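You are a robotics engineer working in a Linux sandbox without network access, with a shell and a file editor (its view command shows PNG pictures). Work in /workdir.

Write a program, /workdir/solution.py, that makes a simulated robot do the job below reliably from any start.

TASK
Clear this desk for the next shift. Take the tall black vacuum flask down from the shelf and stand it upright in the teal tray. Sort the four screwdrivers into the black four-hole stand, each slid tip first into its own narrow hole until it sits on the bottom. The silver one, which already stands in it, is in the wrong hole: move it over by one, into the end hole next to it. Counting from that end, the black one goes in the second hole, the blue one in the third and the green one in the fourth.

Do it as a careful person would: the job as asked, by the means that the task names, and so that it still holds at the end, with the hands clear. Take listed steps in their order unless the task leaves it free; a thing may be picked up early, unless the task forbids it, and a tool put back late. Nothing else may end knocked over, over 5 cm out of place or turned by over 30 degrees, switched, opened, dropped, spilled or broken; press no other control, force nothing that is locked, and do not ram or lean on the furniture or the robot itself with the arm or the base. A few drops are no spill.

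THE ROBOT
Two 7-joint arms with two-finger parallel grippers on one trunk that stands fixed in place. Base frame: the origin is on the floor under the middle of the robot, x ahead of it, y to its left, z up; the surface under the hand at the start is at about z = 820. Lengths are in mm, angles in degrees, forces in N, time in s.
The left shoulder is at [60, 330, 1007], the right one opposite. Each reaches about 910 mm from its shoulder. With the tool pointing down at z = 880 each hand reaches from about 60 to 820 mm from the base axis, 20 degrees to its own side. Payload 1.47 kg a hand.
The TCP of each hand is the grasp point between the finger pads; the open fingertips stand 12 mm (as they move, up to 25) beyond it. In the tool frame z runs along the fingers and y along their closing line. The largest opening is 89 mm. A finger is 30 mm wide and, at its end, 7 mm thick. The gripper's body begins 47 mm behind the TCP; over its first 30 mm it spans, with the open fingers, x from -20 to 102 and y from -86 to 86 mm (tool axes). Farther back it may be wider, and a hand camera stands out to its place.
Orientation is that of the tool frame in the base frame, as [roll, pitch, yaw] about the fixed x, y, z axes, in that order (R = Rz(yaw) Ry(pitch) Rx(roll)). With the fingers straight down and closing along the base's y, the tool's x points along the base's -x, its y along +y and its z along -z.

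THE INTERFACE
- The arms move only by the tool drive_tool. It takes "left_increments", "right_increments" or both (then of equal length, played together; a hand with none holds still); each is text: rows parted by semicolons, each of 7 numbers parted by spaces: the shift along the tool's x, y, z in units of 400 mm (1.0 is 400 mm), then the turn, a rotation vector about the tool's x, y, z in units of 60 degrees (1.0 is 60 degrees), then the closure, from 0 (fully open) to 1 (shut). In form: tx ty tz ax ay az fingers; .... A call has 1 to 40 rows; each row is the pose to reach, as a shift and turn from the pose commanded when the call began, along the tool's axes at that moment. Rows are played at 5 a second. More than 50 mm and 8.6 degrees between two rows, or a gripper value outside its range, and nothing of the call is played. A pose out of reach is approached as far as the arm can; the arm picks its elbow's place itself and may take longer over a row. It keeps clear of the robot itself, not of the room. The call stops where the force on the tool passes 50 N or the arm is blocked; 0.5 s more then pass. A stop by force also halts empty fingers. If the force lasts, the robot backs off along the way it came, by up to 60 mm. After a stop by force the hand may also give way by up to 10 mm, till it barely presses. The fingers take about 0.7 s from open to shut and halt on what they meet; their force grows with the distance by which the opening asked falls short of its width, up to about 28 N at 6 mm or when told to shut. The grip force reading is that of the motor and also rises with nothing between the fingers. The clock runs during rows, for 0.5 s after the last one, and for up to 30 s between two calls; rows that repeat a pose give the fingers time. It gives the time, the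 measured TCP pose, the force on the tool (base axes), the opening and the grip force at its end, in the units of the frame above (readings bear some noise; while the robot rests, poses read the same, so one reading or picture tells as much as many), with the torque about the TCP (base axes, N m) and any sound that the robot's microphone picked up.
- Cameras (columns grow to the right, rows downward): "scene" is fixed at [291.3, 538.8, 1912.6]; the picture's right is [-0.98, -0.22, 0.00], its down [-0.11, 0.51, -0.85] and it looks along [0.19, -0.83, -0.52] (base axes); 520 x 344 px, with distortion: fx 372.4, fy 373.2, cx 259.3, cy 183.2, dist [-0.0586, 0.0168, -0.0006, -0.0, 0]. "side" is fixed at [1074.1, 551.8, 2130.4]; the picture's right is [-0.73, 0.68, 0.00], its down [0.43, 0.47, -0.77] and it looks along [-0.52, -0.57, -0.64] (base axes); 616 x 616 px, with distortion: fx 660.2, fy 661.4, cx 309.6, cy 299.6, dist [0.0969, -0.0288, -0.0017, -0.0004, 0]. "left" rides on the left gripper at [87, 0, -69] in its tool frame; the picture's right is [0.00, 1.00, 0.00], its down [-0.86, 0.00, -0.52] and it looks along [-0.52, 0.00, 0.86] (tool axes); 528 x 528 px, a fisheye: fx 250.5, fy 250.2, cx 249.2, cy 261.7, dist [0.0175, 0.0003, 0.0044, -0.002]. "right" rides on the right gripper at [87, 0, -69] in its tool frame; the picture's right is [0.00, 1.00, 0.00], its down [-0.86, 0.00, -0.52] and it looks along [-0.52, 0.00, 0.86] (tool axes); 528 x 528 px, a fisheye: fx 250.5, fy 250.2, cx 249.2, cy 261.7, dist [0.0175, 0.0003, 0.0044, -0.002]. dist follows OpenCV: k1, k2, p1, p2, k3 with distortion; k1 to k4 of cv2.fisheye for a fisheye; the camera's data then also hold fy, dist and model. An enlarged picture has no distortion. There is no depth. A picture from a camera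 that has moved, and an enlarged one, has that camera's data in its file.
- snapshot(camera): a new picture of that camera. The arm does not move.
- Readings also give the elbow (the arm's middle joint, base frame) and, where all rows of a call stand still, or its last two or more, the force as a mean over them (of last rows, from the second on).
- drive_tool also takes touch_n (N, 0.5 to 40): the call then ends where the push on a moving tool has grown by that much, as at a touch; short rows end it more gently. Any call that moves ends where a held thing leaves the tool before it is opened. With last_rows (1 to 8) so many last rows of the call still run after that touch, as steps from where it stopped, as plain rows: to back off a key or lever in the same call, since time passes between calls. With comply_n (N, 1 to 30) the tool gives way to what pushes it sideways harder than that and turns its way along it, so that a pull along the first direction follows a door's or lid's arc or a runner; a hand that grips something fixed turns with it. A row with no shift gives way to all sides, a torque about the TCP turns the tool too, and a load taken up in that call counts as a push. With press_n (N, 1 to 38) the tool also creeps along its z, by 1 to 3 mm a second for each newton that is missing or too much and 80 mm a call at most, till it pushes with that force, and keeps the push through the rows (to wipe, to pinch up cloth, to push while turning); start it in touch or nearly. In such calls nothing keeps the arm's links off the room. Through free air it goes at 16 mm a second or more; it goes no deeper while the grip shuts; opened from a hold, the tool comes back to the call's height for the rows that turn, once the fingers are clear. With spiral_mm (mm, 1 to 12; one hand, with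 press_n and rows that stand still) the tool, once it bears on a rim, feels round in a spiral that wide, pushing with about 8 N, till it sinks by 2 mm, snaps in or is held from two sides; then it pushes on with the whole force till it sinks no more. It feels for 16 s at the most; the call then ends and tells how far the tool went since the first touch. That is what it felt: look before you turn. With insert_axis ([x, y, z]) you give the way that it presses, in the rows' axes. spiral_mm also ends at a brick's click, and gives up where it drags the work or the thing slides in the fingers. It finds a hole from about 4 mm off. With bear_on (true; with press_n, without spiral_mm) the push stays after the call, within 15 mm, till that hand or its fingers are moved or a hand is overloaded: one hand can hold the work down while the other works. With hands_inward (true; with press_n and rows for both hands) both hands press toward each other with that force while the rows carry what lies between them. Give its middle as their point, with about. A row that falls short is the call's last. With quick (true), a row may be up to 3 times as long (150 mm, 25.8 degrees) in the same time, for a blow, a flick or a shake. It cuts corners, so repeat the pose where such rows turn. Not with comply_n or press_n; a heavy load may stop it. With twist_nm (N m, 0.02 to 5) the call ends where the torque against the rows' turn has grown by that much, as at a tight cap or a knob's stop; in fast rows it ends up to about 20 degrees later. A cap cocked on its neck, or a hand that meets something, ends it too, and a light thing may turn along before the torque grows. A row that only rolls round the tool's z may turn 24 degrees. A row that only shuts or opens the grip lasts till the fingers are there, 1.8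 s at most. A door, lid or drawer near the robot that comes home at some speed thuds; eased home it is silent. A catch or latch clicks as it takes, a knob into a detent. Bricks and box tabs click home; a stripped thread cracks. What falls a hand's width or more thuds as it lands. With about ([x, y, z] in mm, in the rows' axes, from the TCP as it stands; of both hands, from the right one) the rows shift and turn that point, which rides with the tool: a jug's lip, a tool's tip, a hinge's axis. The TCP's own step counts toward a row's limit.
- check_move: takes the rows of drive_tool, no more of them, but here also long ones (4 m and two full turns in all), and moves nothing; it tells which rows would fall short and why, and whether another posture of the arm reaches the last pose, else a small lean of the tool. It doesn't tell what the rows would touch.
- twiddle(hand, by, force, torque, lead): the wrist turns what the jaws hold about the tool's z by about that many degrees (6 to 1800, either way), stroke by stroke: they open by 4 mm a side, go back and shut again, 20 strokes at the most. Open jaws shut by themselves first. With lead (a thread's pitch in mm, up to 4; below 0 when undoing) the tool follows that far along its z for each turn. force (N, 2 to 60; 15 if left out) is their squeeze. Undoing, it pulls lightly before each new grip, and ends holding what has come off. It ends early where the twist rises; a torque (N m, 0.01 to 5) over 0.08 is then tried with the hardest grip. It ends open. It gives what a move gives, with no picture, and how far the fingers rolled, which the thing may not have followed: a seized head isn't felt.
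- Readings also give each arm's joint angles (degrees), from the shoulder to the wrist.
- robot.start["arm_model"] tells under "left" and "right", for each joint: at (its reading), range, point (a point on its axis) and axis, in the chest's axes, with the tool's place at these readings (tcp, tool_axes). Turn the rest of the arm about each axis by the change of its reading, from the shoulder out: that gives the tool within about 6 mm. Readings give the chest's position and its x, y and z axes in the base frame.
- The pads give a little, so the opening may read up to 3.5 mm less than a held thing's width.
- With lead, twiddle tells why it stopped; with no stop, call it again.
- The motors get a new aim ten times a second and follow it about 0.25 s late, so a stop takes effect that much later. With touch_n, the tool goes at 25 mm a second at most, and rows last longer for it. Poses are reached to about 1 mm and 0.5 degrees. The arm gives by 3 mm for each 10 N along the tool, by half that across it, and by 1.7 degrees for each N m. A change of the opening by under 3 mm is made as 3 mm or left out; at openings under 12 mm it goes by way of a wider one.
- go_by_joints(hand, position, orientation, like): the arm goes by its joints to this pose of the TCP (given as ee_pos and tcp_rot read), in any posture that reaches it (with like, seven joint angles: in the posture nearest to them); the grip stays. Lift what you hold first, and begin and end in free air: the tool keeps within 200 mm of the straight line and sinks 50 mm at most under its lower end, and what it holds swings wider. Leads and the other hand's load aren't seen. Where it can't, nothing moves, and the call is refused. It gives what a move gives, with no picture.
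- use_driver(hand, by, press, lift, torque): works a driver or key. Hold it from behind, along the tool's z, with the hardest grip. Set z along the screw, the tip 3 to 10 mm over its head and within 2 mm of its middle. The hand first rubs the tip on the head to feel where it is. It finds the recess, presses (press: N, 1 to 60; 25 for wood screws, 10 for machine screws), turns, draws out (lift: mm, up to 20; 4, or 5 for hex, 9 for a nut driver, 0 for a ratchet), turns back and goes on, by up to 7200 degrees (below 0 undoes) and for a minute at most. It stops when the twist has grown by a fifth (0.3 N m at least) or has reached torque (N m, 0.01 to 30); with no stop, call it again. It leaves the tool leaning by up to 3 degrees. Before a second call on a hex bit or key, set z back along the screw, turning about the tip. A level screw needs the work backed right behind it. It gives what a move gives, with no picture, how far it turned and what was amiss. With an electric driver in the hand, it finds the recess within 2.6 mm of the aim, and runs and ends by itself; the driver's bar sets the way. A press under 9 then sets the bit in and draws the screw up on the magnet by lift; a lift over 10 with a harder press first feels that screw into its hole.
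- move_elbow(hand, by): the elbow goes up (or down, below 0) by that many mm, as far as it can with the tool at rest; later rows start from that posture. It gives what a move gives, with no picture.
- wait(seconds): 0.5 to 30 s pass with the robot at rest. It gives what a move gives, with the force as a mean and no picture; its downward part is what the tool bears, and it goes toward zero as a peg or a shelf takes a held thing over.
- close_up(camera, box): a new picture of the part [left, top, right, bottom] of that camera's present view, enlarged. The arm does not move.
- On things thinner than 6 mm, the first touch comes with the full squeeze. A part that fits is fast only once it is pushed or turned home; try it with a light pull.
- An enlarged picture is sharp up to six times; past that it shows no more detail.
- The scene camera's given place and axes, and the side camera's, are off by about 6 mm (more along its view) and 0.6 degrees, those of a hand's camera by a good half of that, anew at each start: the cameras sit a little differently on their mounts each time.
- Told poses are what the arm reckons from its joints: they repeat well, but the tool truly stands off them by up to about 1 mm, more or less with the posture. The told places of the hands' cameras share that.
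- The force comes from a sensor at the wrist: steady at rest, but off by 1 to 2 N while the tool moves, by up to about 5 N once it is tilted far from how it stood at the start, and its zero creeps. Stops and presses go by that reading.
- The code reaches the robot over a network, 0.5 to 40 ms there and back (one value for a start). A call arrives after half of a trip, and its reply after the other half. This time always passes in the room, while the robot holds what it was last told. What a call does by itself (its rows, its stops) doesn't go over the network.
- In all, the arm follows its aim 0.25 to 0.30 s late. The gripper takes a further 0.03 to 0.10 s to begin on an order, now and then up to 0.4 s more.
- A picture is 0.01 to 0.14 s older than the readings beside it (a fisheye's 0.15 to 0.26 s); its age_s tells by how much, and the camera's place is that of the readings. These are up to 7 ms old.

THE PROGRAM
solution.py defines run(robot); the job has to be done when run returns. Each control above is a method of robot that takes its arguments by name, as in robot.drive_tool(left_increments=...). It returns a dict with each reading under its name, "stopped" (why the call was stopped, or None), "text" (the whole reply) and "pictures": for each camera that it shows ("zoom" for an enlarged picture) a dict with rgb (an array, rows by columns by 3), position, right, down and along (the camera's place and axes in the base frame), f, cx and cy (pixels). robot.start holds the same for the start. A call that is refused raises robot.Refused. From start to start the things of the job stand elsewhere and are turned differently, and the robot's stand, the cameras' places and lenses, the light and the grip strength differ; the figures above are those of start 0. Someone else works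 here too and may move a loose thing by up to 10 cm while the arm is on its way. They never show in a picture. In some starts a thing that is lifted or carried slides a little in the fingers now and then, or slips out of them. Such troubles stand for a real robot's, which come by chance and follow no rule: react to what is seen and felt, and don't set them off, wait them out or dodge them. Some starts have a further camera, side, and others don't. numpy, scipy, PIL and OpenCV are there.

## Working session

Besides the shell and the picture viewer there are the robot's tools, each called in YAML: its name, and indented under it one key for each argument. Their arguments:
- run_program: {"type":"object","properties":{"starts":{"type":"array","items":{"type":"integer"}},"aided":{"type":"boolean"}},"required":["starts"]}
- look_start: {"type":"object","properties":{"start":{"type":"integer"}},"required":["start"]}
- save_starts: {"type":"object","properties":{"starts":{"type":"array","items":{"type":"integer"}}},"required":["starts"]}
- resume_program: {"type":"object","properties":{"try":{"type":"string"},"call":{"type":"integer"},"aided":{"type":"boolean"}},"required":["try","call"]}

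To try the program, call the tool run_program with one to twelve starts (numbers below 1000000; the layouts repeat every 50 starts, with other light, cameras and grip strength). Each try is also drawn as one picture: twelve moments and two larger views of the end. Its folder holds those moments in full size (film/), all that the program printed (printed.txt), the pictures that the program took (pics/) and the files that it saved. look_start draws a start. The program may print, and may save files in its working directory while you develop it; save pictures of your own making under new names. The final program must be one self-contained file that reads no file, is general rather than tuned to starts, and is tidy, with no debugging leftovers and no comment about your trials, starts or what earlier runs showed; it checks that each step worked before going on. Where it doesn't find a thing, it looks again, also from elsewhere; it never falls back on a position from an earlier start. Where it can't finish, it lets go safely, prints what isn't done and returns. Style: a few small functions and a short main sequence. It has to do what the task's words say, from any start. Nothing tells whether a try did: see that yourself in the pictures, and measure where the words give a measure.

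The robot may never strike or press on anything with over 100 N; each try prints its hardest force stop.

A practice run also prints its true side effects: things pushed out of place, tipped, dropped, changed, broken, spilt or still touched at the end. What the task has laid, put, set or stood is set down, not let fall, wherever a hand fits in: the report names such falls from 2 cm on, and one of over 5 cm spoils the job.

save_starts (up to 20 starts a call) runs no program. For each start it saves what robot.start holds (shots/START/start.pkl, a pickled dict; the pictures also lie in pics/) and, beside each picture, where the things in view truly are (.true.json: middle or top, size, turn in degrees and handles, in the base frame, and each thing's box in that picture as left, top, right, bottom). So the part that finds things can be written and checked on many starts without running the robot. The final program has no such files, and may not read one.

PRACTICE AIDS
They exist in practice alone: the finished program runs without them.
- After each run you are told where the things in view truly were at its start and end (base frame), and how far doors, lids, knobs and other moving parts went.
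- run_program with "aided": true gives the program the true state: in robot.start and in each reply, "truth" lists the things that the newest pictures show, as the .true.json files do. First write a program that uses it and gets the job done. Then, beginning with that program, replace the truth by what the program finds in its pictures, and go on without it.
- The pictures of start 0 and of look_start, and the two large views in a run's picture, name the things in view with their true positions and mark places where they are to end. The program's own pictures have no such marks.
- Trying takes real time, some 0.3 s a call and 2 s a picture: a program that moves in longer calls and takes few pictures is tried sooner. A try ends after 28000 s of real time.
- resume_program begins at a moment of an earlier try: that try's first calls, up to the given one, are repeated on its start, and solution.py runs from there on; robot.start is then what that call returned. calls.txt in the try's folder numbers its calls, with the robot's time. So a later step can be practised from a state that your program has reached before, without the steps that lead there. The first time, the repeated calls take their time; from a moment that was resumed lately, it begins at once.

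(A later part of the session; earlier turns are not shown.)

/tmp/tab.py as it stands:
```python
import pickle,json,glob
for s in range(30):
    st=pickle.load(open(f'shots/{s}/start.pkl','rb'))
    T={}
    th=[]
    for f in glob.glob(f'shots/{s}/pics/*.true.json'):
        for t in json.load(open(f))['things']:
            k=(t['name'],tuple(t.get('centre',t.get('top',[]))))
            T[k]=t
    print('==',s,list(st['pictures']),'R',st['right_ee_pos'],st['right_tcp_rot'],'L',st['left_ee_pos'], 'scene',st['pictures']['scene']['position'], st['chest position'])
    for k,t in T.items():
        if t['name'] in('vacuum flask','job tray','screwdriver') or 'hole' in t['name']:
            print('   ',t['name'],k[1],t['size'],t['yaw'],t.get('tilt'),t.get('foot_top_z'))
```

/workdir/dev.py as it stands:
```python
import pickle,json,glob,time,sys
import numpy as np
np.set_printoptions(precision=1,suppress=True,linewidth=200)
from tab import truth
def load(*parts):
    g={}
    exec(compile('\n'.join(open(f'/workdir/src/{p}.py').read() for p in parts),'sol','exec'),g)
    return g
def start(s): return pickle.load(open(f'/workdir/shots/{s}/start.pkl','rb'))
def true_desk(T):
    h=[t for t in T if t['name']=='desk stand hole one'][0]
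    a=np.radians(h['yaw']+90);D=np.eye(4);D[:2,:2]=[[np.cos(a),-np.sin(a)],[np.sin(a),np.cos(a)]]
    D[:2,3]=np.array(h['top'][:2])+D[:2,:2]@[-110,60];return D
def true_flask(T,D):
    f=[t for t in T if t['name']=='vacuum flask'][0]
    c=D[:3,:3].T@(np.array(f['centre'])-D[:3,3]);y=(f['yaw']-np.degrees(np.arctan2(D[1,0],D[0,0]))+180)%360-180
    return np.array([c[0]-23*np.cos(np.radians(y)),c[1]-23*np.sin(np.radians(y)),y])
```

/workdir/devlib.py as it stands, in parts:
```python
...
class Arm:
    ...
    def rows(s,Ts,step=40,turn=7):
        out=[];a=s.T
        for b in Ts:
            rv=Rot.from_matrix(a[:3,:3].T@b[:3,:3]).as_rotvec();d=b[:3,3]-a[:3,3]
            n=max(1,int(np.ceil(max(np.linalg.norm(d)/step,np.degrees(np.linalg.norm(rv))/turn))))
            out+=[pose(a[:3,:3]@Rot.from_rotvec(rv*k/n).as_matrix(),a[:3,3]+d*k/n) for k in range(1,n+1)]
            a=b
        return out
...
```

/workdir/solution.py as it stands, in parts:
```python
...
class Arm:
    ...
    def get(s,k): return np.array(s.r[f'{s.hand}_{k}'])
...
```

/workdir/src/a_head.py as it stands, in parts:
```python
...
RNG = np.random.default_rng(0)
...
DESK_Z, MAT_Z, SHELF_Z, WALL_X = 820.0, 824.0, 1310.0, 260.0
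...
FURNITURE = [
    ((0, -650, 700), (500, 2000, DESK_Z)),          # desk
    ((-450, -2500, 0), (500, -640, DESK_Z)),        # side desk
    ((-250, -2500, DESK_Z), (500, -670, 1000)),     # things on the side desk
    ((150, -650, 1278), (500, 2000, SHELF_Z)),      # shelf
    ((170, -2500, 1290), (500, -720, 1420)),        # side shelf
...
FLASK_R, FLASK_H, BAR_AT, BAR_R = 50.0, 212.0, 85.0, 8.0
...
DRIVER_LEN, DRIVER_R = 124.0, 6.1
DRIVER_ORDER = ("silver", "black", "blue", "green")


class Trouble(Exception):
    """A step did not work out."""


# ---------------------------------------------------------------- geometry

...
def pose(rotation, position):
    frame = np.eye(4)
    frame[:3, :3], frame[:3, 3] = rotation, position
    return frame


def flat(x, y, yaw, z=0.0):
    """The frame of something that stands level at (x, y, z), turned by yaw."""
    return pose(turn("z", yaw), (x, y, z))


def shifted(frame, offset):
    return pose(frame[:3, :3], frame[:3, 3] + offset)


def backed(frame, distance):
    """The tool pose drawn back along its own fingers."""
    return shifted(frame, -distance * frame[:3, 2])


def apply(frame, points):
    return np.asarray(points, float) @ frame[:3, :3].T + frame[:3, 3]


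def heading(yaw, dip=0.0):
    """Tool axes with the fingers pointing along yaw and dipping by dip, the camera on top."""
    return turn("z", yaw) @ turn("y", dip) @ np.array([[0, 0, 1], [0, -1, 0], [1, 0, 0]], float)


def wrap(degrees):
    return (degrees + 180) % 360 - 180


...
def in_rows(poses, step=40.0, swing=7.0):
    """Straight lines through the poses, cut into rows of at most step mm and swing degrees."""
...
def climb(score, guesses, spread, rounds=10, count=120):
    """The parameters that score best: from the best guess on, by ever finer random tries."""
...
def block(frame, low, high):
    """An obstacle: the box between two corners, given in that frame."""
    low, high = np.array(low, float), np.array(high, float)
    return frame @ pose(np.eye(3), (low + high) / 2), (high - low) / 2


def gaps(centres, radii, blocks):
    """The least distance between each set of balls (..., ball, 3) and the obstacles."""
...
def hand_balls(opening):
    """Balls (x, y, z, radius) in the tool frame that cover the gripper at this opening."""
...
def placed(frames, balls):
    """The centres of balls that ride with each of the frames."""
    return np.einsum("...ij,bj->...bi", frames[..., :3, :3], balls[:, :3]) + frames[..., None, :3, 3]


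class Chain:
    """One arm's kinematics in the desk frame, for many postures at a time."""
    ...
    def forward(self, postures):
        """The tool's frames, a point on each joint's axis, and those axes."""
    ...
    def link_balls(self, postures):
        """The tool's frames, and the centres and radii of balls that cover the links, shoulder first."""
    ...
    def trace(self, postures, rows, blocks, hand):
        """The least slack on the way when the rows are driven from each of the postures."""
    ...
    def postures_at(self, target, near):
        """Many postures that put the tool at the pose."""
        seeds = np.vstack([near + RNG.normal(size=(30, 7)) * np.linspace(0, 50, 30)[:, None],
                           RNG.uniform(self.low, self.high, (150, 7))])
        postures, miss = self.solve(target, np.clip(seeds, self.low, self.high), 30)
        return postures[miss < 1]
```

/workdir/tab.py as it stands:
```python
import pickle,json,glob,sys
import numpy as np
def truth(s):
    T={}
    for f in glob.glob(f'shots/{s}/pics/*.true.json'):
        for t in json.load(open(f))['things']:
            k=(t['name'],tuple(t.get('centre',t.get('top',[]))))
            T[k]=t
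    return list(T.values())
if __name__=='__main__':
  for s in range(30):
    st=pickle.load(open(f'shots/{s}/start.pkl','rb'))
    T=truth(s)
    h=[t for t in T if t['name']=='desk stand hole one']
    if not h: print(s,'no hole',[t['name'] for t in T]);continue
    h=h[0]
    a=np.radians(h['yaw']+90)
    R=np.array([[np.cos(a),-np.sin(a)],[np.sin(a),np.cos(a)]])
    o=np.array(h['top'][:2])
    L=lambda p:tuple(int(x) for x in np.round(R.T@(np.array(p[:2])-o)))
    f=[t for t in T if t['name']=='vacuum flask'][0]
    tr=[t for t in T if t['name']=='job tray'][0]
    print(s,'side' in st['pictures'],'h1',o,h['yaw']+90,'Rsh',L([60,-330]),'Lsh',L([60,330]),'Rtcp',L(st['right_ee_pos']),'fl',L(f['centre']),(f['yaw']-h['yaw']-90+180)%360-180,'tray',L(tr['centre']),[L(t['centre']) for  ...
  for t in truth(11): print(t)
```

View /workdir/v/m.png

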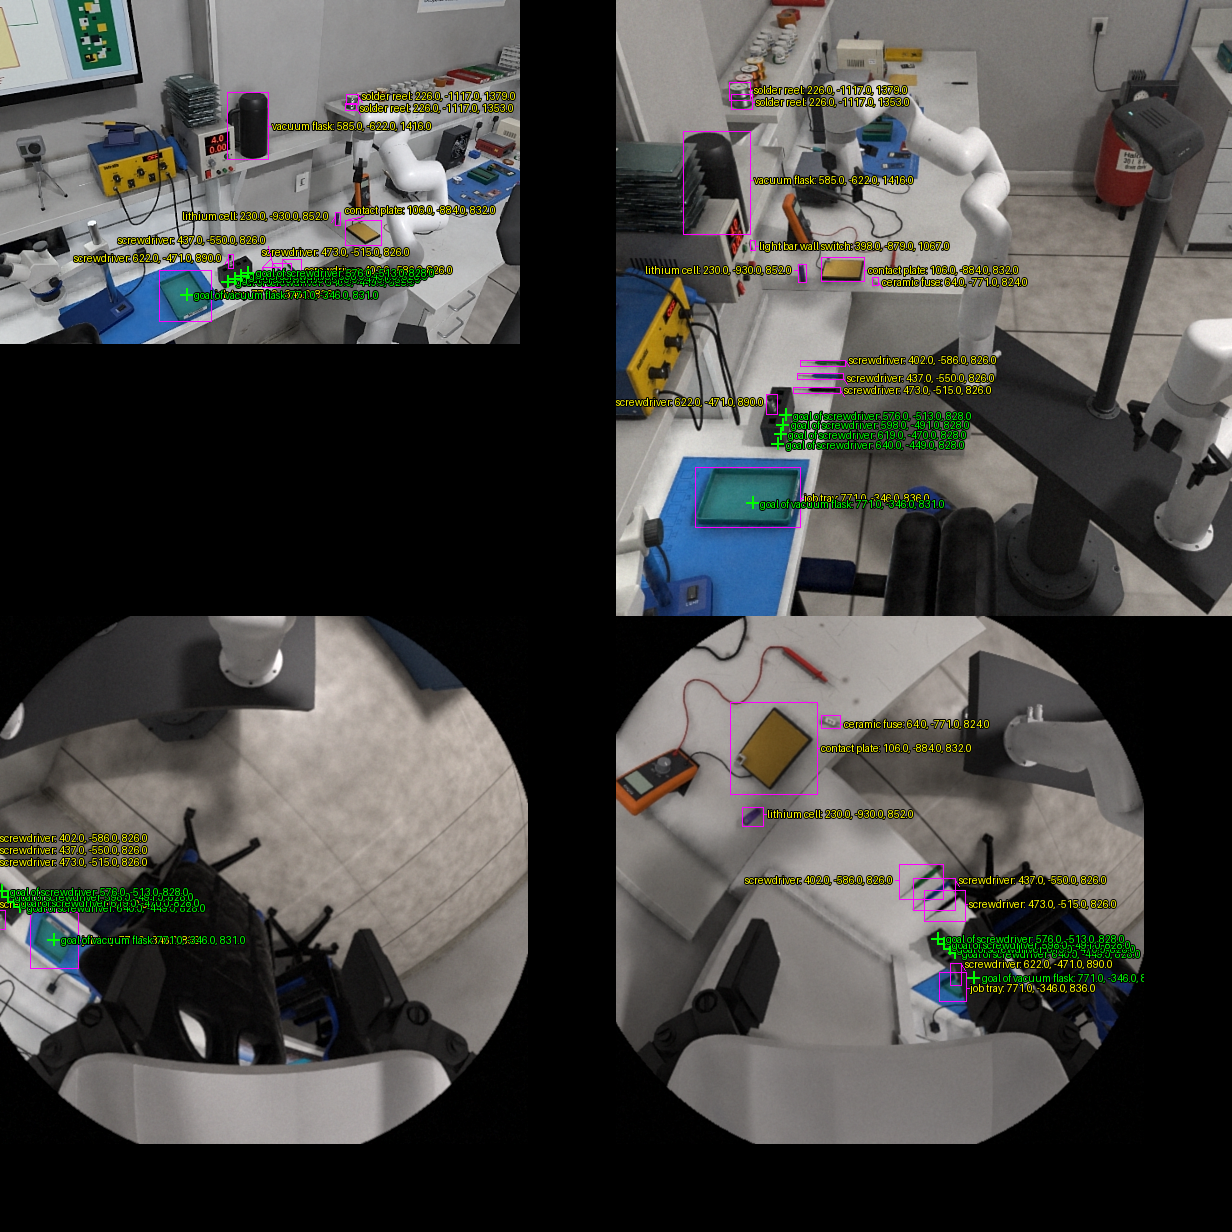

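```bash
cd /workdir; cat > t_carry.py <<'EOF'
from dev import *
g=load('a_head');globals().update(g)
def flask_balls():
    return np.array([(0,0,z,54) for z in (45,106,167)]+[(BAR_AT,0,z,12) for z in (70,110,150)],float)
def grasp(side,obl,h,dip):
    R=heading(-side*(90+obl),dip)
    return backed(pose(R,(BAR_AT,0,h)),12)
def carry(f,G,side,dest,yaw,floor):
    tyaw=np.degrees(np.arctan2(G[1,2],G[0,2]))
    F=lambda x,y,a,z: flat(x,y,a,z)@G
    a=yaw-tyaw
    return [backed(F(*f,SHELF_Z),90),F(*f,SHELF_Z),F(*f,SHELF_Z+12),F(20,f[1],f[2],SHELF_Z+12),
       F(0,(f[1]+dest[1])/2,(f[2]+a)/2,1150),F(10,dest[1],a,900),F(dest[0]-35,dest[1],a,865),F(dest[0]-35,dest[1],a,floor+8),F(*dest,a,floor),backed(F(*dest,a,floor),90)]
blocks=[block(np.eye(4),*b) for b in FURNITURE]+[block(flat(110,-105,0),(-25,-65,820),(25,65,955))]
for s in (1,0,3,5,8,12,11,13,23,28):
    st=start(s);T=truth(s);D=true_desk(T);f=true_flask(T,D);side=np.sign(f[2])
    ch=Chain(st,'right',np.linalg.inv(D));q0=np.array(st['right_joint angles'])
    print('start',s,f)
    for ff in ([f,np.array([210,min(f[1],-250),110*side])]):
      for obl,h,dip in ((10,138,0),(10,110,0),(10,110,-12),(10,138,12)):
        out=[]
        t=time.time()
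        for dest,yaw in (((120,105),-20),((120,105),0),((120,105),20),((120,105),35),((100,-450),-15),((100,-450),10)):
            G=grasp(side,obl,h,dip);rows=in_rows(carry(ff,G,side,dest,yaw,828))
            Q=ch.postures_at(rows[0],q0)
            if len(Q)==0: out.append(-999);continue
            sl=ch.trace(Q,rows,blocks,hand_balls(30));out.append(sl.max())
        fb=flask_balls();fb[:,:3]=apply(np.linalg.inv(G),fb[:,:3])
        hb=hand_balls(30)
        print('  ',ff,obl,h,dip,np.array(out),'hand gap at grasp',gaps(placed(rows[:4],hb),hb[:,3],blocks).min().round(),round(time.time()-t,1))
EOF
python t_carry.py
```

```text
start 1 [ 192.2 -234.7  -59. ]
   [ 192.2 -234.7  -59. ] 10 138 0 [   2.6   44.6   42.4   23.1 -100.    25.2] hand gap at grasp 1.0 1.2
   [ 192.2 -234.7  -59. ] 10 110 0 [   2.6   28.1   43.9   14.5 -100.    17.1] hand gap at grasp 1.0 1.5
   [ 192.2 -234.7  -59. ] 10 110 -12 [   5.2   21.9   21.6   -1.8 -100.    17.4] hand gap at grasp -0.0 1.4
   [ 192.2 -234.7  -59. ] 10 138 12 [ 5.2 66.7 50.8 62.9  4.3 32.7] hand gap at grasp -0.0 1.3
   [ 210. -250. -110.] 10 138 0 [   2.6   56.8   33.3   20.1 -100.    19.8] hand gap at grasp 63.0 1.5
   [ 210. -250. -110.] 10 110 0 [   2.6   56.9   33.1   15.7 -100.    15.6] hand gap at grasp 63.0 1.5
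   [ 210. -250. -110.] 10 110 -12 [   5.2   48.7   24.5  -25.5 -100.   -38.3] hand gap at grasp 57.0 1.5
   [ 210. -250. -110.] 10 138 12 [ 5.2 75.4 45.1 18.5  4.3 30.8] hand gap at grasp 61.0 1.4
start 0 [ 187.9 -243.5   76. ]
   [ 187.9 -243.5   76. ] 10 138 0 [ -79.   -36.7   17.7   17.7   12.7 -100. ] hand gap at grasp -61.0 1.3
   [ 187.9 -243.5   76. ] 10 110 0 [ -79.1  -36.7   17.7   17.7    9.9 -100. ] hand gap at grasp -61.0 1.4
   [ 187.9 -243.5   76. ] 10 110 -12 [-100.   -36.7   13.5   13.5   -0.6 -100. ] hand gap at grasp -60.0 1.5
   [ 187.9 -243.5   76. ] 10 138 12 [-77.1 -36.7  13.5  13.5  13.5   0.4] hand gap at grasp -60.0 1.3
   [ 210. -250.  110.] 10 138 0 [ -79.2  -36.7   49.2   33.2   11.9 -100. ] hand gap at grasp -6.0 1.4
   [ 210. -250.  110.] 10 110 0 [ -79.6  -36.7   49.2   30.8   11.6 -100. ] hand gap at grasp -6.0 1.5
   [ 210. -250.  110.] 10 110 -12 [-100.   -36.7   47.6   25.    -3.7 -100. ] hand gap at grasp -6.0 1.4
   [ 210. -250.  110.] 10 138 12 [-77.1 -36.7  47.6  55.6  20.6   0.4] hand gap at grasp -6.0 1.2
start 3 [ 207.9 -242.1   89. ]
   [ 207.9 -242.1   89. ] 10 138 0 [ -79.4  -36.7   30.8   30.8 -100.  -100. ] hand gap at grasp -48.0 1.5
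   [ 207.9 -242.1   89. ] 10 110 0 [ -79.4  -36.7   30.8   30.8 -100.  -100. ] hand gap at grasp -48.0 1.6
   [ 207.9 -242.1   89. ] 10 110 -12 [ -77.   -36.7   26.4   26.4 -100.  -100. ] hand gap at grasp -47.0 1.5
   [ 207.9 -242.1   89. ] 10 138 12 [ -71.3  -36.7   26.4   26.4 -100.  -100. ] hand gap at grasp -47.0 1.3
   [ 210. -250.  110.] 10 138 0 [ -79.5  -36.7   49.2   30.5 -100.  -100. ] hand gap at grasp -6.0 1.5
   [ 210. -250.  110.] 10 110 0 [ -79.6  -36.7   49.2   30.  -100.  -100. ] hand gap at grasp -6.0 1.5
   [ 210. -250.  110.] 10 110 -12 [ -77.2  -36.7   47.6   21.8 -100.  -100. ] hand gap at grasp -6.0 1.5
   [ 210. -250.  110.] 10 138 12 [ -71.3  -36.7   47.6   50.7 -100.  -100. ] hand gap at grasp -6.0 1.4
start 5 [ 197. -189.  -90.]
   [ 197. -189.  -90.] 10 138 0 [  2.6  35.9  17.7  10.9 -20.1  27.1] hand gap at grasp 47.0 1.4
   [ 197. -189.  -90.] 10 110 0 [   2.6   30.4   11.4  -73.  -100.    24.8] hand gap at grasp 47.0 1.4
   [ 197. -189.  -90.] 10 110 -12 [  1.8  14.1   7.8 -89.2 -51.6   4.9] hand gap at grasp 45.0 1.4
   [ 197. -189.  -90.] 10 138 12 [ 5.2 47.6 29.3 17.2 -7.1 37.2] hand gap at grasp 45.0 1.3
   [ 210. -250. -110.] 10 138 0 [   2.6   38.2   17.    -4.  -100.    23.6] hand gap at grasp 63.0 1.4
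   [ 210. -250. -110.] 10 110 0 [  2.6  31.8   9.3 -82.5 -69.2  24.7] hand gap at grasp 63.0 1.4
   [ 210. -250. -110.] 10 110 -12 [   5.2   22.4    8.8 -100.   -78.8    3. ] hand gap at grasp 57.0 1.3
   [ 210. -250. -110.] 10 138 12 [ 5.2 49.4 30.  17.3 -6.9 30.5] hand gap at grasp 61.0 1.4
start 8 [ 199.1 -226.5  -90. ]
   [ 199.1 -226.5  -90. ] 10 138 0 [   2.6   47.4   19.6    9.7 -100.    22.2] hand gap at grasp 45.0 1.3
   [ 199.1 -226.5  -90. ] 10 110 0 [   2.6   39.6   16.7   -3.  -100.    18. ] hand gap at grasp 45.0 1.4
   [ 199.1 -226.5  -90. ] 10 110 -12 [  -4.    31.5   15.7  -87.4 -100.    -2.4] hand gap at grasp 43.0 1.4
   [ 199.1 -226.5  -90. ] 10 138 12 [  5.2  60.6  40.8  29.  -56.7  31.3] hand gap at grasp 43.0 1.2
   [ 210. -250. -110.] 10 138 0 [   2.6   49.9   22.8   -0.1 -100.    18.5] hand gap at grasp 63.0 1.5
   [ 210. -250. -110.] 10 110 0 [   2.6   46.3   24.4  -58.1 -100.     8.9] hand gap at grasp 63.0 1.4
   [ 210. -250. -110.] 10 110 -12 [   5.2   27.9   20.7  -20.6 -100.   -68.2] hand gap at grasp 57.0 1.4
   [ 210. -250. -110.] 10 138 12 [  5.2  65.2  41.   21.5 -69.7  29.4] hand gap at grasp 61.0 1.5
start 12 [ 189.2 -294.6  -74. ]
   [ 189.2 -294.6  -74. ] 10 138 0 [  2.6  29.1  22.    9.9 -57.2  26.7] hand gap at grasp 27.0 1.4
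   [ 189.2 -294.6  -74. ] 10 110 0 [   2.6   19.4   16.     5.1 -100.    22.1] hand gap at grasp 27.0 1.4
   [ 189.2 -294.6  -74. ] 10 110 -12 [  -1.2   22.9    9.2 -100.  -100.    14.1] hand gap at grasp 26.0 1.4
   [ 189.2 -294.6  -74. ] 10 138 12 [   5.2   46.8   39.6   27.9 -100.    31.6] hand gap at grasp 26.0 1.2
   [ 210.  -294.6 -110. ] 10 138 0 [   2.6   48.2   28.1  -30.5 -100.    20.9] hand gap at grasp 63.0 1.4
   [ 210.  -294.6 -110. ] 10 110 0 [   2.6   39.2   21.3  -48.  -100.    15.7] hand gap at grasp 63.0 1.4
   [ 210.  -294.6 -110. ] 10 110 -12 [  -0.1   32.6   21.1  -64.6 -100.    -6.5] hand gap at grasp 57.0 1.4
   [ 210.  -294.6 -110. ] 10 138 12 [  5.2  62.4  40.4  21.6 -61.2  30.4] hand gap at grasp 61.0 1.4
start 11 [ 184.  -404.3  -80. ]
   [ 184.  -404.3  -80. ] 10 138 0 [-100.  -100.    17.3 -100.    38.     0.6] hand gap at grasp 43.0 1.2
   [ 184.  -404.3  -80. ] 10 110 0 [-100.  -100.    22.5 -100.    41.    -1.1] hand gap at grasp 43.0 1.5
   [ 184.  -404.3  -80. ] 10 110 -12 [-100.  -100.  -100.  -100.    13.3   -3.2] hand gap at grasp 41.0 1.4
   [ 184.  -404.3  -80. ] 10 138 12 [-100. -100. -100. -100. -100. -100.] hand gap at grasp 41.0 1.3
   [ 210.  -404.3 -110. ] 10 138 0 [-100.  -100.    23.6 -100.    36.4    4. ] hand gap at grasp 63.0 1.1
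   [ 210.  -404.3 -110. ] 10 110 0 [-100.  -100.    24.8 -100.    15.9   -1.9] hand gap at grasp 63.0 1.5
   [ 210.  -404.3 -110. ] 10 110 -12 [-100.  -100.    11.  -100.    17.2  -53.8] hand gap at grasp 57.0 1.5
   [ 210.  -404.3 -110. ] 10 138 12 [-100.  -100.    12.9 -100.    17.3   12.2] hand gap at grasp 61.0 1.2
start 13 [ 208.1 -422.9  108. ]
   [ 208.1 -422.9  108. ] 10 138 0 [-100. -100. -100. -100.   40.   26.] hand gap at grasp 63.0 1.1
   [ 208.1 -422.9  108. ] 10 110 0 [-100.  -100.  -100.  -100.    53.4   22. ] hand gap at grasp 63.0 1.3
   [ 208.1 -422.9  108. ] 10 110 -12 [-100.  -100.  -100.  -100.    42.3   10.7] hand gap at grasp 56.0 1.4
   [ 208.1 -422.9  108. ] 10 138 12 [-100. -100. -100. -100. -100. -100.] hand gap at grasp 61.0 1.3
   [ 210.  -422.9  110. ] 10 138 0 [-100.  -100.  -100.  -100.    43.6   26.7] hand gap at grasp 63.0 1.2
   [ 210.  -422.9  110. ] 10 110 0 [-100.  -100.  -100.  -100.    51.4   22.8] hand gap at grasp 63.0 1.6
   [ 210.  -422.9  110. ] 10 110 -12 [-100.  -100.  -100.  -100.    31.4   11.8] hand gap at grasp 57.0 1.6
   [ 210.  -422.9  110. ] 10 138 12 [-100. -100. -100. -100. -100. -100.] hand gap at grasp 61.0 1.3
start 23 [ 181.4 -385.    91. ]
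   [ 181.4 -385.    91. ] 10 138 0 [-100. -100. -100. -100. -100. -100.] hand gap at grasp 65.0 1.1
   [ 181.4 -385.    91. ] 10 110 0 [-100. -100. -100. -100. -100. -100.] hand gap at grasp 65.0 1.0
   [ 181.4 -385.    91. ] 10 110 -12 [-100.  -100.  -100.  -100.    36.4  -78.5] hand gap at grasp 57.0 1.0
   [ 181.4 -385.    91. ] 10 138 12 [-999 -999 -999 -999 -999 -999] hand gap at grasp 63.0 0.2
   [ 210. -385.  110.] 10 138 0 [-100.  -100.  -100.  -100.    20.6   16. ] hand gap at grasp 63.0 1.1
   [ 210. -385.  110.] 10 110 0 [-100.  -100.  -100.  -100.    43.8   14.1] hand gap at grasp 63.0 1.1
   [ 210. -385.  110.] 10 110 -12 [-100.  -100.  -100.  -100.    44.3   10.5] hand gap at grasp 57.0 1.5
   [ 210. -385.  110.] 10 138 12 [-100. -100. -100. -100. -100. -100.] hand gap at grasp 61.0 1.3
start 28 [ 197.8 -475.5   69. ]
   [ 197.8 -475.5   69. ] 10 138 0 [-999 -999 -999 -999 -999 -999] hand gap at grasp 11.0 0.3
   [ 197.8 -475.5   69. ] 10 110 0 [-999 -999 -999 -999 -999 -999] hand gap at grasp 11.0 0.3
   [ 197.8 -475.5   69. ] 10 110 -12 [-100. -100. -100. -100. -100. -100.] hand gap at grasp 9.0 1.1
   [ 197.8 -475.5   69. ] 10 138 12 [-999 -999 -999 -999 -999 -999] hand gap at grasp 9.0 0.3
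   [ 210.  -475.5  110. ] 10 138 0 [-100.  -100.  -100.  -100.    50.5    8. ] hand gap at grasp 63.0 1.3
   [ 210.  -475.5  110. ] 10 110 0 [-100.  -100.  -100.  -100.    46.9  -11.4] hand gap at grasp 63.0 1.5
   [ 210.  -475.5  110. ] 10 110 -12 [-100.  -100.  -100.  -100.    40.7   10.8] hand gap at grasp 57.0 1.4
   [ 210.  -475.5  110. ] 10 138 12 [-100.  -100.  -100.  -100.    -2.7   -2.7] hand gap at grasp 61.0 1.3
```

```bash
cd /workdir; cat > src/b_arm.py <<'EOF'


# ---------------------------------------------------------------- the robot

class Cell:
    """The robot at the desk, with what it has seen there."""

    def __init__(self, robot):
        self.robot, self.reply = robot, robot.start
        self.arms = self.right, self.left = Arm(self, "right"), Arm(self, "left")
        self.things = {}
        self.place_desk(np.eye(4))

    def place_desk(self, to_desk):
        self.to_desk = to_desk
        for arm in self.arms:
            arm.chain = Chain(self.robot.start, arm.hand, to_desk)

    def obstacles(self, arm=None, without=()):
        """The furniture, the things where they were last seen, and the arm's fellow."""
        blocks = [block(np.eye(4), *corners) for corners in FURNITURE]
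        blocks += [block(frame, *BOUNDS[name]) for name, frame in self.things.items() if name not in without]
        for other in self.arms:
            if arm and other is not arm:
                tools, centres, radii = other.chain.link_balls(other.joints()[None])
                blocks += [block(flat(x, y, 0, z), [-r] * 3, [r] * 3) for (x, y, z), r in zip(centres[0], radii)]
                blocks.append(block(tools[0], (-55, -86, -150), (120, 86, 25)))
        return blocks


class Arm:
    """One arm with its gripper and camera."""

    def __init__(self, cell, hand):
        self.cell, self.hand, self.chain = cell, hand, None
        self.opening, self.load = FULL_OPENING, np.zeros((0, 4))

    def read(self, name):
        return np.array(self.cell.reply[f"{self.hand}_{name}"])

    def joints(self):
        return self.read("joint angles")

    def tool(self):
        rotation = Rotation.from_euler("xyz", self.read("tcp_rot"), degrees=True).as_matrix()
        return self.cell.to_desk @ pose(rotation, self.read("ee_pos"))

    def balls(self):
        return np.vstack([hand_balls(float(self.read("grip_width"))), self.load])

    def play(self, steps, **options):
        """One call of rows, given as poses in the present tool frame; tells why it was stopped, if it was."""
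        turns = Rotation.from_matrix(steps[:, :3, :3]).as_rotvec(degrees=True)
        rows = np.column_stack([steps[:, :3, 3] / 400, turns / 60, np.full(len(steps), 1 - self.opening / FULL_OPENING)])
        options[f"{self.hand}_increments"] = "; ".join(" ".join(f"{value:.5f}" for value in row) for row in rows)
        self.cell.reply = self.cell.robot.drive_tool(**options)
        return self.cell.reply["stopped"]

    def drive(self, *poses, step=35.0, **options):
        """Moves the tool in straight lines through the poses; tells why it was stopped, if it was."""
        rows = in_rows([self.tool(), *poses, poses[-1]], step)[1:]
        for first in range(0, len(rows), 40):
            stopped = self.play(np.linalg.inv(self.tool()) @ rows[first:first + 40], **options)
            if stopped:
                return stopped
        return None

    def move(self, *poses, step=35.0):
        """As drive, through what should be free air."""
        stopped = self.drive(*poses, step=step)
        if stopped or np.linalg.norm(self.tool()[:3, 3] - poses[-1][:3, 3]) > 6:
            raise Trouble(f"the {self.hand} arm fell short of its aim: {stopped or 'out of reach'}")

    def grip(self, opening):
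        """Drives the fingers to the opening; gives the opening that they came to."""
        self.opening = opening
        self.play(np.tile(np.eye(4), (4, 1, 1)))
        return float(self.read("grip_width"))

    def rate(self, way, blocks):
        """The postures from which the way can be driven, best first, and the slack that each leaves."""
        now = self.joints()
        postures = self.chain.postures_at(way[0], now)
        if not len(postures):
            return postures, np.array([-100.0])
        slack = self.chain.trace(postures, in_rows(way), blocks, self.balls())
        order = np.argsort(0.04 * np.linalg.norm(postures - now, axis=1) - np.minimum(slack, AMPLE))
        return postures[order], slack[order]

    def choose(self, ways, without=()):
        """The first of the ways that leaves ample slack, else the best; None if none can be driven."""
        blocks, best, top = self.cell.obstacles(self, without), None, SCANT
        for way in ways:
            slack = self.rate(way, blocks)[1][0]
            if slack > top:
                best, top = way, slack
            if top >= AMPLE - 10:
                break
        return best

    def route(self, goal):
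        """Postures that lead clear of everything from the present one to the goal, or None."""
        now, blocks, balls = self.joints(), self.cell.obstacles(self), self.balls()
        ends = self.chain.slack(np.array([now, goal]), blocks, balls, True)

        def shortfall(vias, count, margin):
            knots = np.concatenate([np.tile(now, (len(vias), 1)), vias, np.tile(goal, (len(vias), 1))], 1)
            blend = np.maximum(1 - np.abs(np.linspace(0, 3, count)[:, None] - np.arange(4)), 0)
            way = blend @ knots.reshape(-1, 4, 7)
            slack = self.chain.slack(way.reshape(-1, 7), blocks, balls, True).reshape(len(vias), -1)
            from_ends = np.stack([np.abs(way - end).max(2) for end in (now, goal)], 2)
            return np.maximum(np.minimum(margin, (ends - 4 + from_ends).min(2)) - slack, 0), way

        def score(vias):
            lack, way = shortfall(vias, 28, AMPLE)
            return -(lack ** 2).mean(1) - 0.05 * np.linalg.norm(np.diff(way, axis=1), axis=2).sum(1)

        straight = np.concatenate([(2 * now + goal) / 3, (now + 2 * goal) / 3])
        if not shortfall(straight[None], 100, AMPLE - 15)[0].any():
            return [goal]
        for spread in (25, 50, 70):
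            guesses = straight + np.tile(RNG.normal(size=(200, 7)), 2) * spread * RNG.uniform(size=(200, 1))
            vias = climb(score, guesses, spread * 0.6, rounds=9, count=60)[0]
            if not shortfall(vias[None], 150, AMPLE - 25)[0].any():
                return [vias[:7], vias[7:], goal]
        return None

    def hop(self, knots):
        """Goes by the joints through the postures, in hops too short to stray from that route."""
        for a, b in zip([self.joints()] + knots, knots):
            for posture in np.linspace(a, b, int(np.abs(b - a).max() / 35) + 2)[1:]:
                tool = np.linalg.inv(self.cell.to_desk) @ self.chain.forward(posture[None])[0][0]
                angles = Rotation.from_matrix(tool[:3, :3]).as_euler("xyz", degrees=True)
                self.cell.reply = self.cell.robot.go_by_joints(
                    hand=self.hand, position=tool[:3, 3].tolist(), orientation=angles.tolist(), like=posture.tolist())
                if self.cell.reply["stopped"]:
                    raise Trouble(f"the {self.hand} arm was stopped on its way: {self.cell.reply['stopped']}")

    def travel(self, way, without=()):
        """Goes to the way's first pose, in a posture from which the rest of it can be driven."""
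        postures, slack = self.rate(way, self.cell.obstacles(self, without))
        tried = []
        for goal in postures[slack[:len(postures)] > 0]:
            if len(tried) < 5 and all(np.abs(goal - other).max() > 30 for other in tried):
                tried.append(goal)
                knots = self.route(goal)
                if knots:
                    try:
                        self.hop(knots)
                        return self.move(way[0])
                    except self.cell.robot.Refused:
                        continue
        raise Trouble(f"the {self.hand} arm found no clear route")
EOF
python - <<'EOF'
s=open('/workdir/src/a_head.py').read()
s=s.replace('''DRIVER_ORDER = ("silver", "black", "blue", "green")
''','''DRIVER_ORDER = ("silver", "black", "blue", "green")
BOUNDS = {"flask": ((-50, -50, 0), (93, 50, FLASK_H)), "tray": ((-100, -65, 0), (100, 65, 25)),
          "stand": ((-25, -65, 0), (25, 65, 135)), **{name: ((0, -6, -6), (DRIVER_LEN, 6, 6)) for name in DRIVER_ORDER}}

# The robot.
FULL_OPENING = 88.8
AMPLE, SCANT = 40.0, 8.0        # slack that is enough, and the least that will do
''')
open('/workdir/src/a_head.py','w').write(s)
EOF
cat > src/x_aided.py <<'EOF'


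# ---- aided experiment
import pickle,time
np.set_printoptions(precision=1,suppress=True,linewidth=200)
class Spy:
    """logs every change of truth"""
    def __init__(s,robot):
        s.robot=robot;s.start=robot.start;s.Refused=robot.Refused;s.last={};s.n=0;s.T={};s.pics=[]
        h=[t for t in robot.start['truth'] if t['name']=='desk stand hole one'][0]
        D=flat(h['top'][0],h['top'][1],h['yaw']+90)@flat(-110,60,0);s.to=np.linalg.inv(D);s.yaw=h['yaw']+90
        s.note(robot.start,'start')
    def note(s,r,name):
        drivers=[]
        for t in r.get('truth',[]):
            if t['name'] in('vacuum flask','job tray','desk stand hole one','desk stand hole four'):
                s.T[t['name']]=np.r_[apply(s.to,t.get('centre',t.get('top'))),wrap(t['yaw']-s.yaw),t.get('tilt',0)]
            if t['name'].startswith('screwdriver'):
                drivers.append(np.r_[apply(s.to,t['centre']),wrap(t['yaw']-s.yaw),t['tilt']])
        s.drivers=drivers
        s.truth=r.get('truth')
    def __getattr__(s,name):
        def call(**kw):
            r=getattr(s.robot,name)(**kw);s.n+=1;s.note(r,name)
            if r.get('stopped'): print('  STOP',s.n,name,r['stopped'])
            return r
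        return call
def tr_flask(spy):
    x,y,z,a,t=spy.T['vacuum flask'];return flat(x-23*np.cos(np.radians(a)),y-23*np.sin(np.radians(a)),a,z-106)
def status(cell,arm,tag):
    T=arm.tool();spy=cell.robot
    c=spy.snapshot(camera=arm.hand)['pictures'][arm.hand]
    spy.pics.append((tag,arm.hand,T,float(arm.read('grip_width')),c,spy.truth,dict(cell.reply,pictures=None)))
    print(spy.n,tag,'t',cell.reply['time_s'],'p',T[:3,3],'F',cell.to_desk[:3,:3]@arm.read('contact_force'),'M',(cell.to_desk[:3,:3]@arm.read('wrist_torque')*100),'w',arm.read('grip_width'),arm.read('grasp_force'),'q',arm.joints().round())
    print('      fl',spy.T['vacuum flask'],'tr',spy.T['job tray'][[0,1,3]],'h1',spy.T['desk stand hole one'][[0,1,3]],'sd',*[d.round().astype(int) for d in spy.drivers])
def yaw_of(v): return np.degrees(np.arctan2(v[1],v[0]))
def handle_grip(side,obl,h,dip): return backed(pose(heading(-side*(90+obl),dip),(BAR_AT,0,h)),12)
def carry_way(flask,G,dest,yaw,floor):
    a=yaw-yaw_of(G[:3,2]);f=flask[:3,3];h=yaw_of(flask[:3,0])
    F=lambda x,y,a,z: flat(x,y,a,z)@G
    return [backed(flask@G,90),flask@G,F(f[0],f[1],h,f[2]+12),F(20,f[1],h,f[2]+12),
       F(0,(f[1]+dest[1])/2,(h+a)/2,1150),F(10,dest[1],a,900),F(dest[0]-35,dest[1],a,865),F(dest[0]-35,dest[1],a,floor+10),F(*dest,a,floor+10),F(*dest,a,floor-8),backed(F(*dest,a,floor),90)]
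def hand_gap(cell,poses,opening,without):
    b=hand_balls(opening);return gaps(placed(in_rows(poses),b),b[:,3],cell.obstacles(None,without)).min()
def do_flask(cell):
    spy=cell.robot;arm=cell.right
    arm.grip(30)
    for attempt in range(4):
        flask=cell.things['flask']=tr_flask(spy);h=yaw_of(flask[:3,0]);side=np.sign(h)
        grips=[handle_grip(side,o,z,d) for z,d in((138,12),(138,0),(110,0),(110,-12)) for o in (10,0,20)]
        grips=[G for G in grips if hand_gap(cell,[backed(flask@G,90),flask@G],30,['flask'])>8]
        way=arm.choose((carry_way(flask,G,(120,105),yaw,828) for G in grips[:4] for yaw in (20,5,30)),['flask','tray'])
        if way is None:
            if len(grips): print('skip flask');return
            d=np.clip(np.radians(side*105-max(abs(h),60)*side)*50,-35,35)
            x,y=flask[:2,3]
            p=lambda x,y:backed(pose(heading(0,10),(x,y,SHELF_Z+65)),24)
            way=[p(x-110,y+d/2),p(x-53,y+d/2),p(160,y+d/2),p(160,y-1.5*d),p(100,y-1.5*d)]
            arm.travel(way,['flask']);arm.grip(0);status(cell,arm,'preroll')
            arm.move(way[1]);arm.drive(shifted(way[2],(8,0,0)),step=5,touch_n=12);status(cell,arm,'pressed')
            arm.drive(shifted(arm.tool(),(0,-2*d,0)),step=4,press_n=9);status(cell,arm,'rolled')
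            arm.move(backed(arm.tool(),70));arm.grip(30);continue
        arm.travel(way,['flask','tray']);status(cell,arm,'pregrasp')
        if np.abs(tr_flask(spy)-flask)[:2,3].max()>3: print('MOVED flask');continue
        arm.move(way[1],step=15);status(cell,arm,'at')
        arm.grip(0);arm.move(way[2],step=6);status(cell,arm,'lifted')
        for k in (3,4,5,6,8):
            arm.move(*([way[7]] if k==8 else []),way[k],step=25);status(cell,arm,f'carry{k}')
        print(arm.drive(way[9],step=2,touch_n=5));status(cell,arm,'down')
        arm.grip(30);arm.move(backed(arm.tool(),90),step=20);status(cell,arm,'left')
        cell.things['flask']=tr_flask(spy);return
def upright(hole,yaw,z): return backed(pose(heading(yaw),(*hole[:2],z)),19)
def holes(spy):
    a,b=spy.T['desk stand hole one'][:3],spy.T['desk stand hole four'][:3];return np.linspace(a,b,4)
def insert(cell,arm,k,yaw=None):
    spy=cell.robot
    if yaw is None:
        hole=holes(spy)[k]
        way=arm.choose([[upright(hole,y,1020),upright(hole,y,931),backed(upright(hole,y,931),60)] for y in (-15,0,-30,15,30)],['stand'])
        arm.travel(way,['stand']);yaw=yaw_of(way[0][:3,2])
    status(cell,arm,'over');hole=holes(spy)[k]
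    arm.move(upright(hole,yaw,1010));print(arm.drive(upright(hole,yaw,922),step=5,touch_n=4));status(cell,arm,'in')
    arm.grip(20);arm.load=np.zeros((0,4));arm.move(backed(arm.tool(),60),step=15);status(cell,arm,'released')
def do_drivers(cell):
    spy=cell.robot;arm=cell.right;arm.grip(24)
    H=holes(spy)
    way=arm.choose([[backed(upright(H[1],y,931),70),upright(H[1],y,931),upright(H[1],y,1010),upright(H[0],y,1010),upright(H[0],y,931),backed(upright(H[0],y,931),60)] for y in (-15,0,-30,15,30)],['stand'])
    arm.travel(way,['stand']);yaw=yaw_of(way[0][:3,2]);status(cell,arm,'presilver')
    d=[d for d in spy.drivers if d[4]<20][0];H=holes(spy)
    arm.move(upright(d,yaw,931),step=15);arm.grip(0);status(cell,arm,'silver')
    arm.move(upright(d,yaw,1010),step=15);status(cell,arm,'lifted');arm.move(upright(H[0],yaw,1010),step=15)
    insert(cell,arm,0,yaw)
    for k,name in enumerate(DRIVER_ORDER[1:],1):
        arm.grip(36);c=np.array([38,-175-50*k])
        for attempt in range(3):
            P=pose(heading(180,90),(c[0]-41,c[1],845.5));way=[backed(P,80),P,backed(P,80)]
            arm.travel(way);status(cell,arm,'pre'+name)
            d=min([d for d in spy.drivers if d[4]>70],key=lambda d:np.linalg.norm(d[:2]-c))
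            if np.linalg.norm(d[:2]-c)<3: break
            print('MOVED',name,d);c=d[:2]
        arm.move(P,step=15);arm.grip(0);status(cell,arm,'grip');arm.move(way[2],step=15);status(cell,arm,'lifted')
        arm.load=np.array([(x,0,19,7) for x in (-100,-70,-40,15)],float)
        insert(cell,arm,k)
def run(robot):
    spy=Spy(robot);cell=Cell(spy);cell.place_desk(spy.to)
    cell.things={'flask':tr_flask(spy),'tray':flat(130,105,0,824),'stand':flat(110,-105,0,820)}
    try:
        arm=cell.right
        t=time.time()
        arm.travel(arm.choose([[pose(heading(y,50),(-20,-120,1080))] for y in (0,20,-20)]));status(cell,arm,'deskview')
        fy=cell.things['flask'][1,3]
        for dy in (-120,80):
            arm.travel(arm.choose([[pose(heading(-dy/4+y,0),(-40,fy+dy,1380))] for y in (0,20,-20)]));status(cell,arm,'flaskview')
        do_flask(cell)
        do_drivers(cell)
    finally:
        pickle.dump((spy.to,spy.pics),open('pics.pkl','wb'))
EOF
cat src/a_head.py src/b_arm.py src/x_aided.py > solution.py
```

```text
(no output)
```

run_program:
  starts: [8]
  aided: true

```text
start 8: the program ran to its end; ended at 214 s after 156 calls; force stops 0; side effects: none; picture: runs/011_start8/film.png
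truly, at the start (base frame, mm): vacuum flask middle [463.0, -611.0, 1416.0], turned -135.0 degrees; job tray middle [665.0, -311.0, 836.0], turned -135.0 degrees; screwdriver middle [516.0, -435.0, 890.0], turned -135.0 degrees; desk stand hole one top [534.0, -414.0, 828.0], turned -135.0 degrees; screwdriver middle [366.0, -480.0, 826.0], turned -135.0 degrees; desk stand hole two top [513.0, -435.0, 828.0], turned -135.0 degrees; screwdriver middle [331.0, -515.0, 826.0], turned -135.0 degrees; desk stand hole three top [491.0, -456.0, 828.0], turned -135.0 degrees; screwdriver middle [296.0, -550.0, 826.0], turned -135.0 degrees; desk stand hole four top [470.0, -477.0, 828.0], turned -135.0 degrees; light bar wall switch middle [292.0, -844.0, 1067.0], turned to 12.0 degrees (shut -12.0, open 12.0); solder reel middle [120.0, -1082.0, 1353.0], turned -135.0 degrees; solder reel middle [120.0, -1082.0, 1379.0], turned -95.0 degrees; lithium cell middle [124.0, -894.0, 852.0], turned -135.0 degrees; solder reel middle [74.0, -1128.0, 1353.0], turned -125.0 degrees
truly, at the end (base frame, mm): vacuum flask middle [644.0, -326.0, 934.0], turned -124.0 degrees; job tray middle [665.0, -311.0, 836.0], turned -135.0 degrees; screwdriver middle [544.0, -421.0, 890.0], turned -124.0 degrees; desk stand hole one top [542.0, -421.0, 828.0], turned -136.0 degrees; screwdriver middle [523.0, -442.0, 890.0], turned 32.0 degrees; desk stand hole two top [520.0, -442.0, 828.0], turned -136.0 degrees; screwdriver middle [499.0, -460.0, 890.0], turned 27.0 degrees; desk stand hole three top [499.0, -463.0, 828.0], turned -136.0 degrees; screwdriver middle [479.0, -485.0, 890.0], turned -29.0 degrees; desk stand hole four top [478.0, -484.0, 828.0], turned -136.0 degrees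; screwdriver stand middle [510.0, -452.0, 857.0], turned -136.0 degrees; hot air wand cord middle [637.0, -340.0, 1198.0]; shelf power supply power switch middle [553.0, -374.0, 1335.0], turned to 12.0 degrees (shut -12.0, open 12.0); silicone mat middle [801.0, -228.0, 822.0], turned -135.0 degrees; stereo microscope plug middle [890.0, -424.0, 905.0], turned -135.0 degrees; stereo microscope cord middle [872.0, -345.0, 835.0]
truly, parts that move: light bar wall switch turns from -12 (shut) to 12 (open) degrees: 12 at the start, 12 to 12 on the way, 12 at the end; shelf power supply output button slides from 0 (shut) to 3 (open) mm: -0 at the start, -0 to -0 on the way, -0 at the end; shelf power supply power switch turns from -12 (shut) to 12 (open) degrees: 12 at the start, 12 to 12 on the way, 12 at the end; shelf power supply voltage dial turns from 0 (shut) to 240 (open) degrees: 120 at the start, 120 to 120 on the way, 120 at the end; wide rework station iron heat dial turns from 0 (shut) to 240 (open) degrees: 0 at the start, 0 to 0 on the way, 0 at the end; wide rework station iron switch turns from -12 (shut) to 12 (open) degrees: -12 at the start, -12 to -12 on the way, -12 at the end; stereo microscope ring light switch turns from -12 (shut) to 12 (open) degrees: -12 at the start, -12 to -12 on the way, -12 at the end; stereo microscope focus knob turns from 0 (shut) to 240 (open) degrees: 0 at the start, 0 to 0 on the way, 0 at the end
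6  -90   90] [ 120 -104  857  -91    0]
136 pregreen t 188.4 p [  -2.8 -325.1  925.1] F [-0.4 -0.  -0.9] M [-0.7 -6.4  0. ] w 36.0 0.1 q [  69.   68. -125.  151.   49.   86.  137.]
      fl [125.6  80.  934.  -79.    0. ] tr [129.8 105.5 -90. ] h1 [120.6 -59.3 -91. ] sd [122 -58 890 -79   4] [122 -88 890  77   4] [ 118 -117  890   75    3] [  38 -324  826  -90   90] [ 120 -104  857  -91    0]
139 grip t 192.2 p [  -3.3 -324.2  845.8] F [-0.5 -0.1 -0.5] M [ 0.  -7.1  0. ] w 13.2 28.8 q [  68.   67. -111.  158.   62.   77.  135.]
      fl [125.6  80.  934.  -79.    0. ] tr [129.8 105.5 -90. ] h1 [120.6 -59.3 -91. ] sd [122 -58 890 -79   4] [122 -88 890  77   4] [ 118 -117  890   75    3] [  38 -324  826  -90   90] [ 120 -104  857  -91    0]
141 lifted t 194.2 p [  -3.3 -325.2  925.9] F [-0.3 -0.1 -1.1] M [ 1.4 -4.2  0. ] w 13.2 28.4 q [  69.   69. -126.  151.   49.   86.  136.]
      fl [125.6  80.  934.  -79.    0. ] tr [129.8 105.5 -90. ] h1 [120.6 -59.3 -91. ] sd [122 -58 890 -79   4] [122 -88 890  77   4] [ 118 -117  890   75    3] [  39 -325  906  -89   91] [ 120 -104  857  -91    0]
149 over t 205.0 p [ 101.4 -144.4 1019.9] F [ 0.4  1.3 -2.5] M [ -7.1 -33.9 -21. ] w 13.2 28.0 q [ 63.  30. -47. 146.  84. -67.  -9.]
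      fl [125.6  80.  934.  -79.    0. ] tr [129.8 105.5 -90. ] h1 [120.6 -59.3 -91. ] sd [122 -58 890 -79   4] [122 -88 890  77   4] [ 118 -117  890   75    3] [ 121 -150  978   16    0] [ 120 -104  857  -91    0]
  STOP 151 drive_tool stopped in row 18 (right hand): the force on the tool changed by as much as was asked; the commanded pose now lies on the row's line, as far along as the tool got
stopped in row 18 (right hand): the force on the tool changed by as much as was asked; the commanded pose now lies on the row's line, as far along as the tool got
152 in t 210.4 p [ 101.6 -143.8  931.5] F [ 0.4  1.1 -1.4] M [ -8.5 -32.5 -21. ] w 13.2 28.2 q [ 56.  49. -37. 144.  86. -64.   8.]
      fl [125.6  80.  934.  -79.    0. ] tr [129.8 105.5 -90. ] h1 [120.6 -59.3 -91. ] sd [122 -58 890 -79   4] [122 -88 890  77   4] [ 118 -117  890   75    3] [ 121 -148  890   16    0] [ 120 -104  857  -91    0]
155 released t 213.5 p [  42.9 -128.1  931.4] F [ 0.6  1.3 -1.9] M [ -5.7 -28.3 -23. ] w 19.9 0.1 q [ 62.  46. -31. 145.  97. -68.   3.]
      fl [125.6  80.  934.  -79.    0. ] tr [129.8 105.5 -90. ] h1 [120.6 -59.3 -91. ] sd [122 -58 890 -79   4] [122 -88 890  77   4] [ 118 -117  890   72    4] [ 121 -149  890   16    1] [ 120 -104  857  -91    0]
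```

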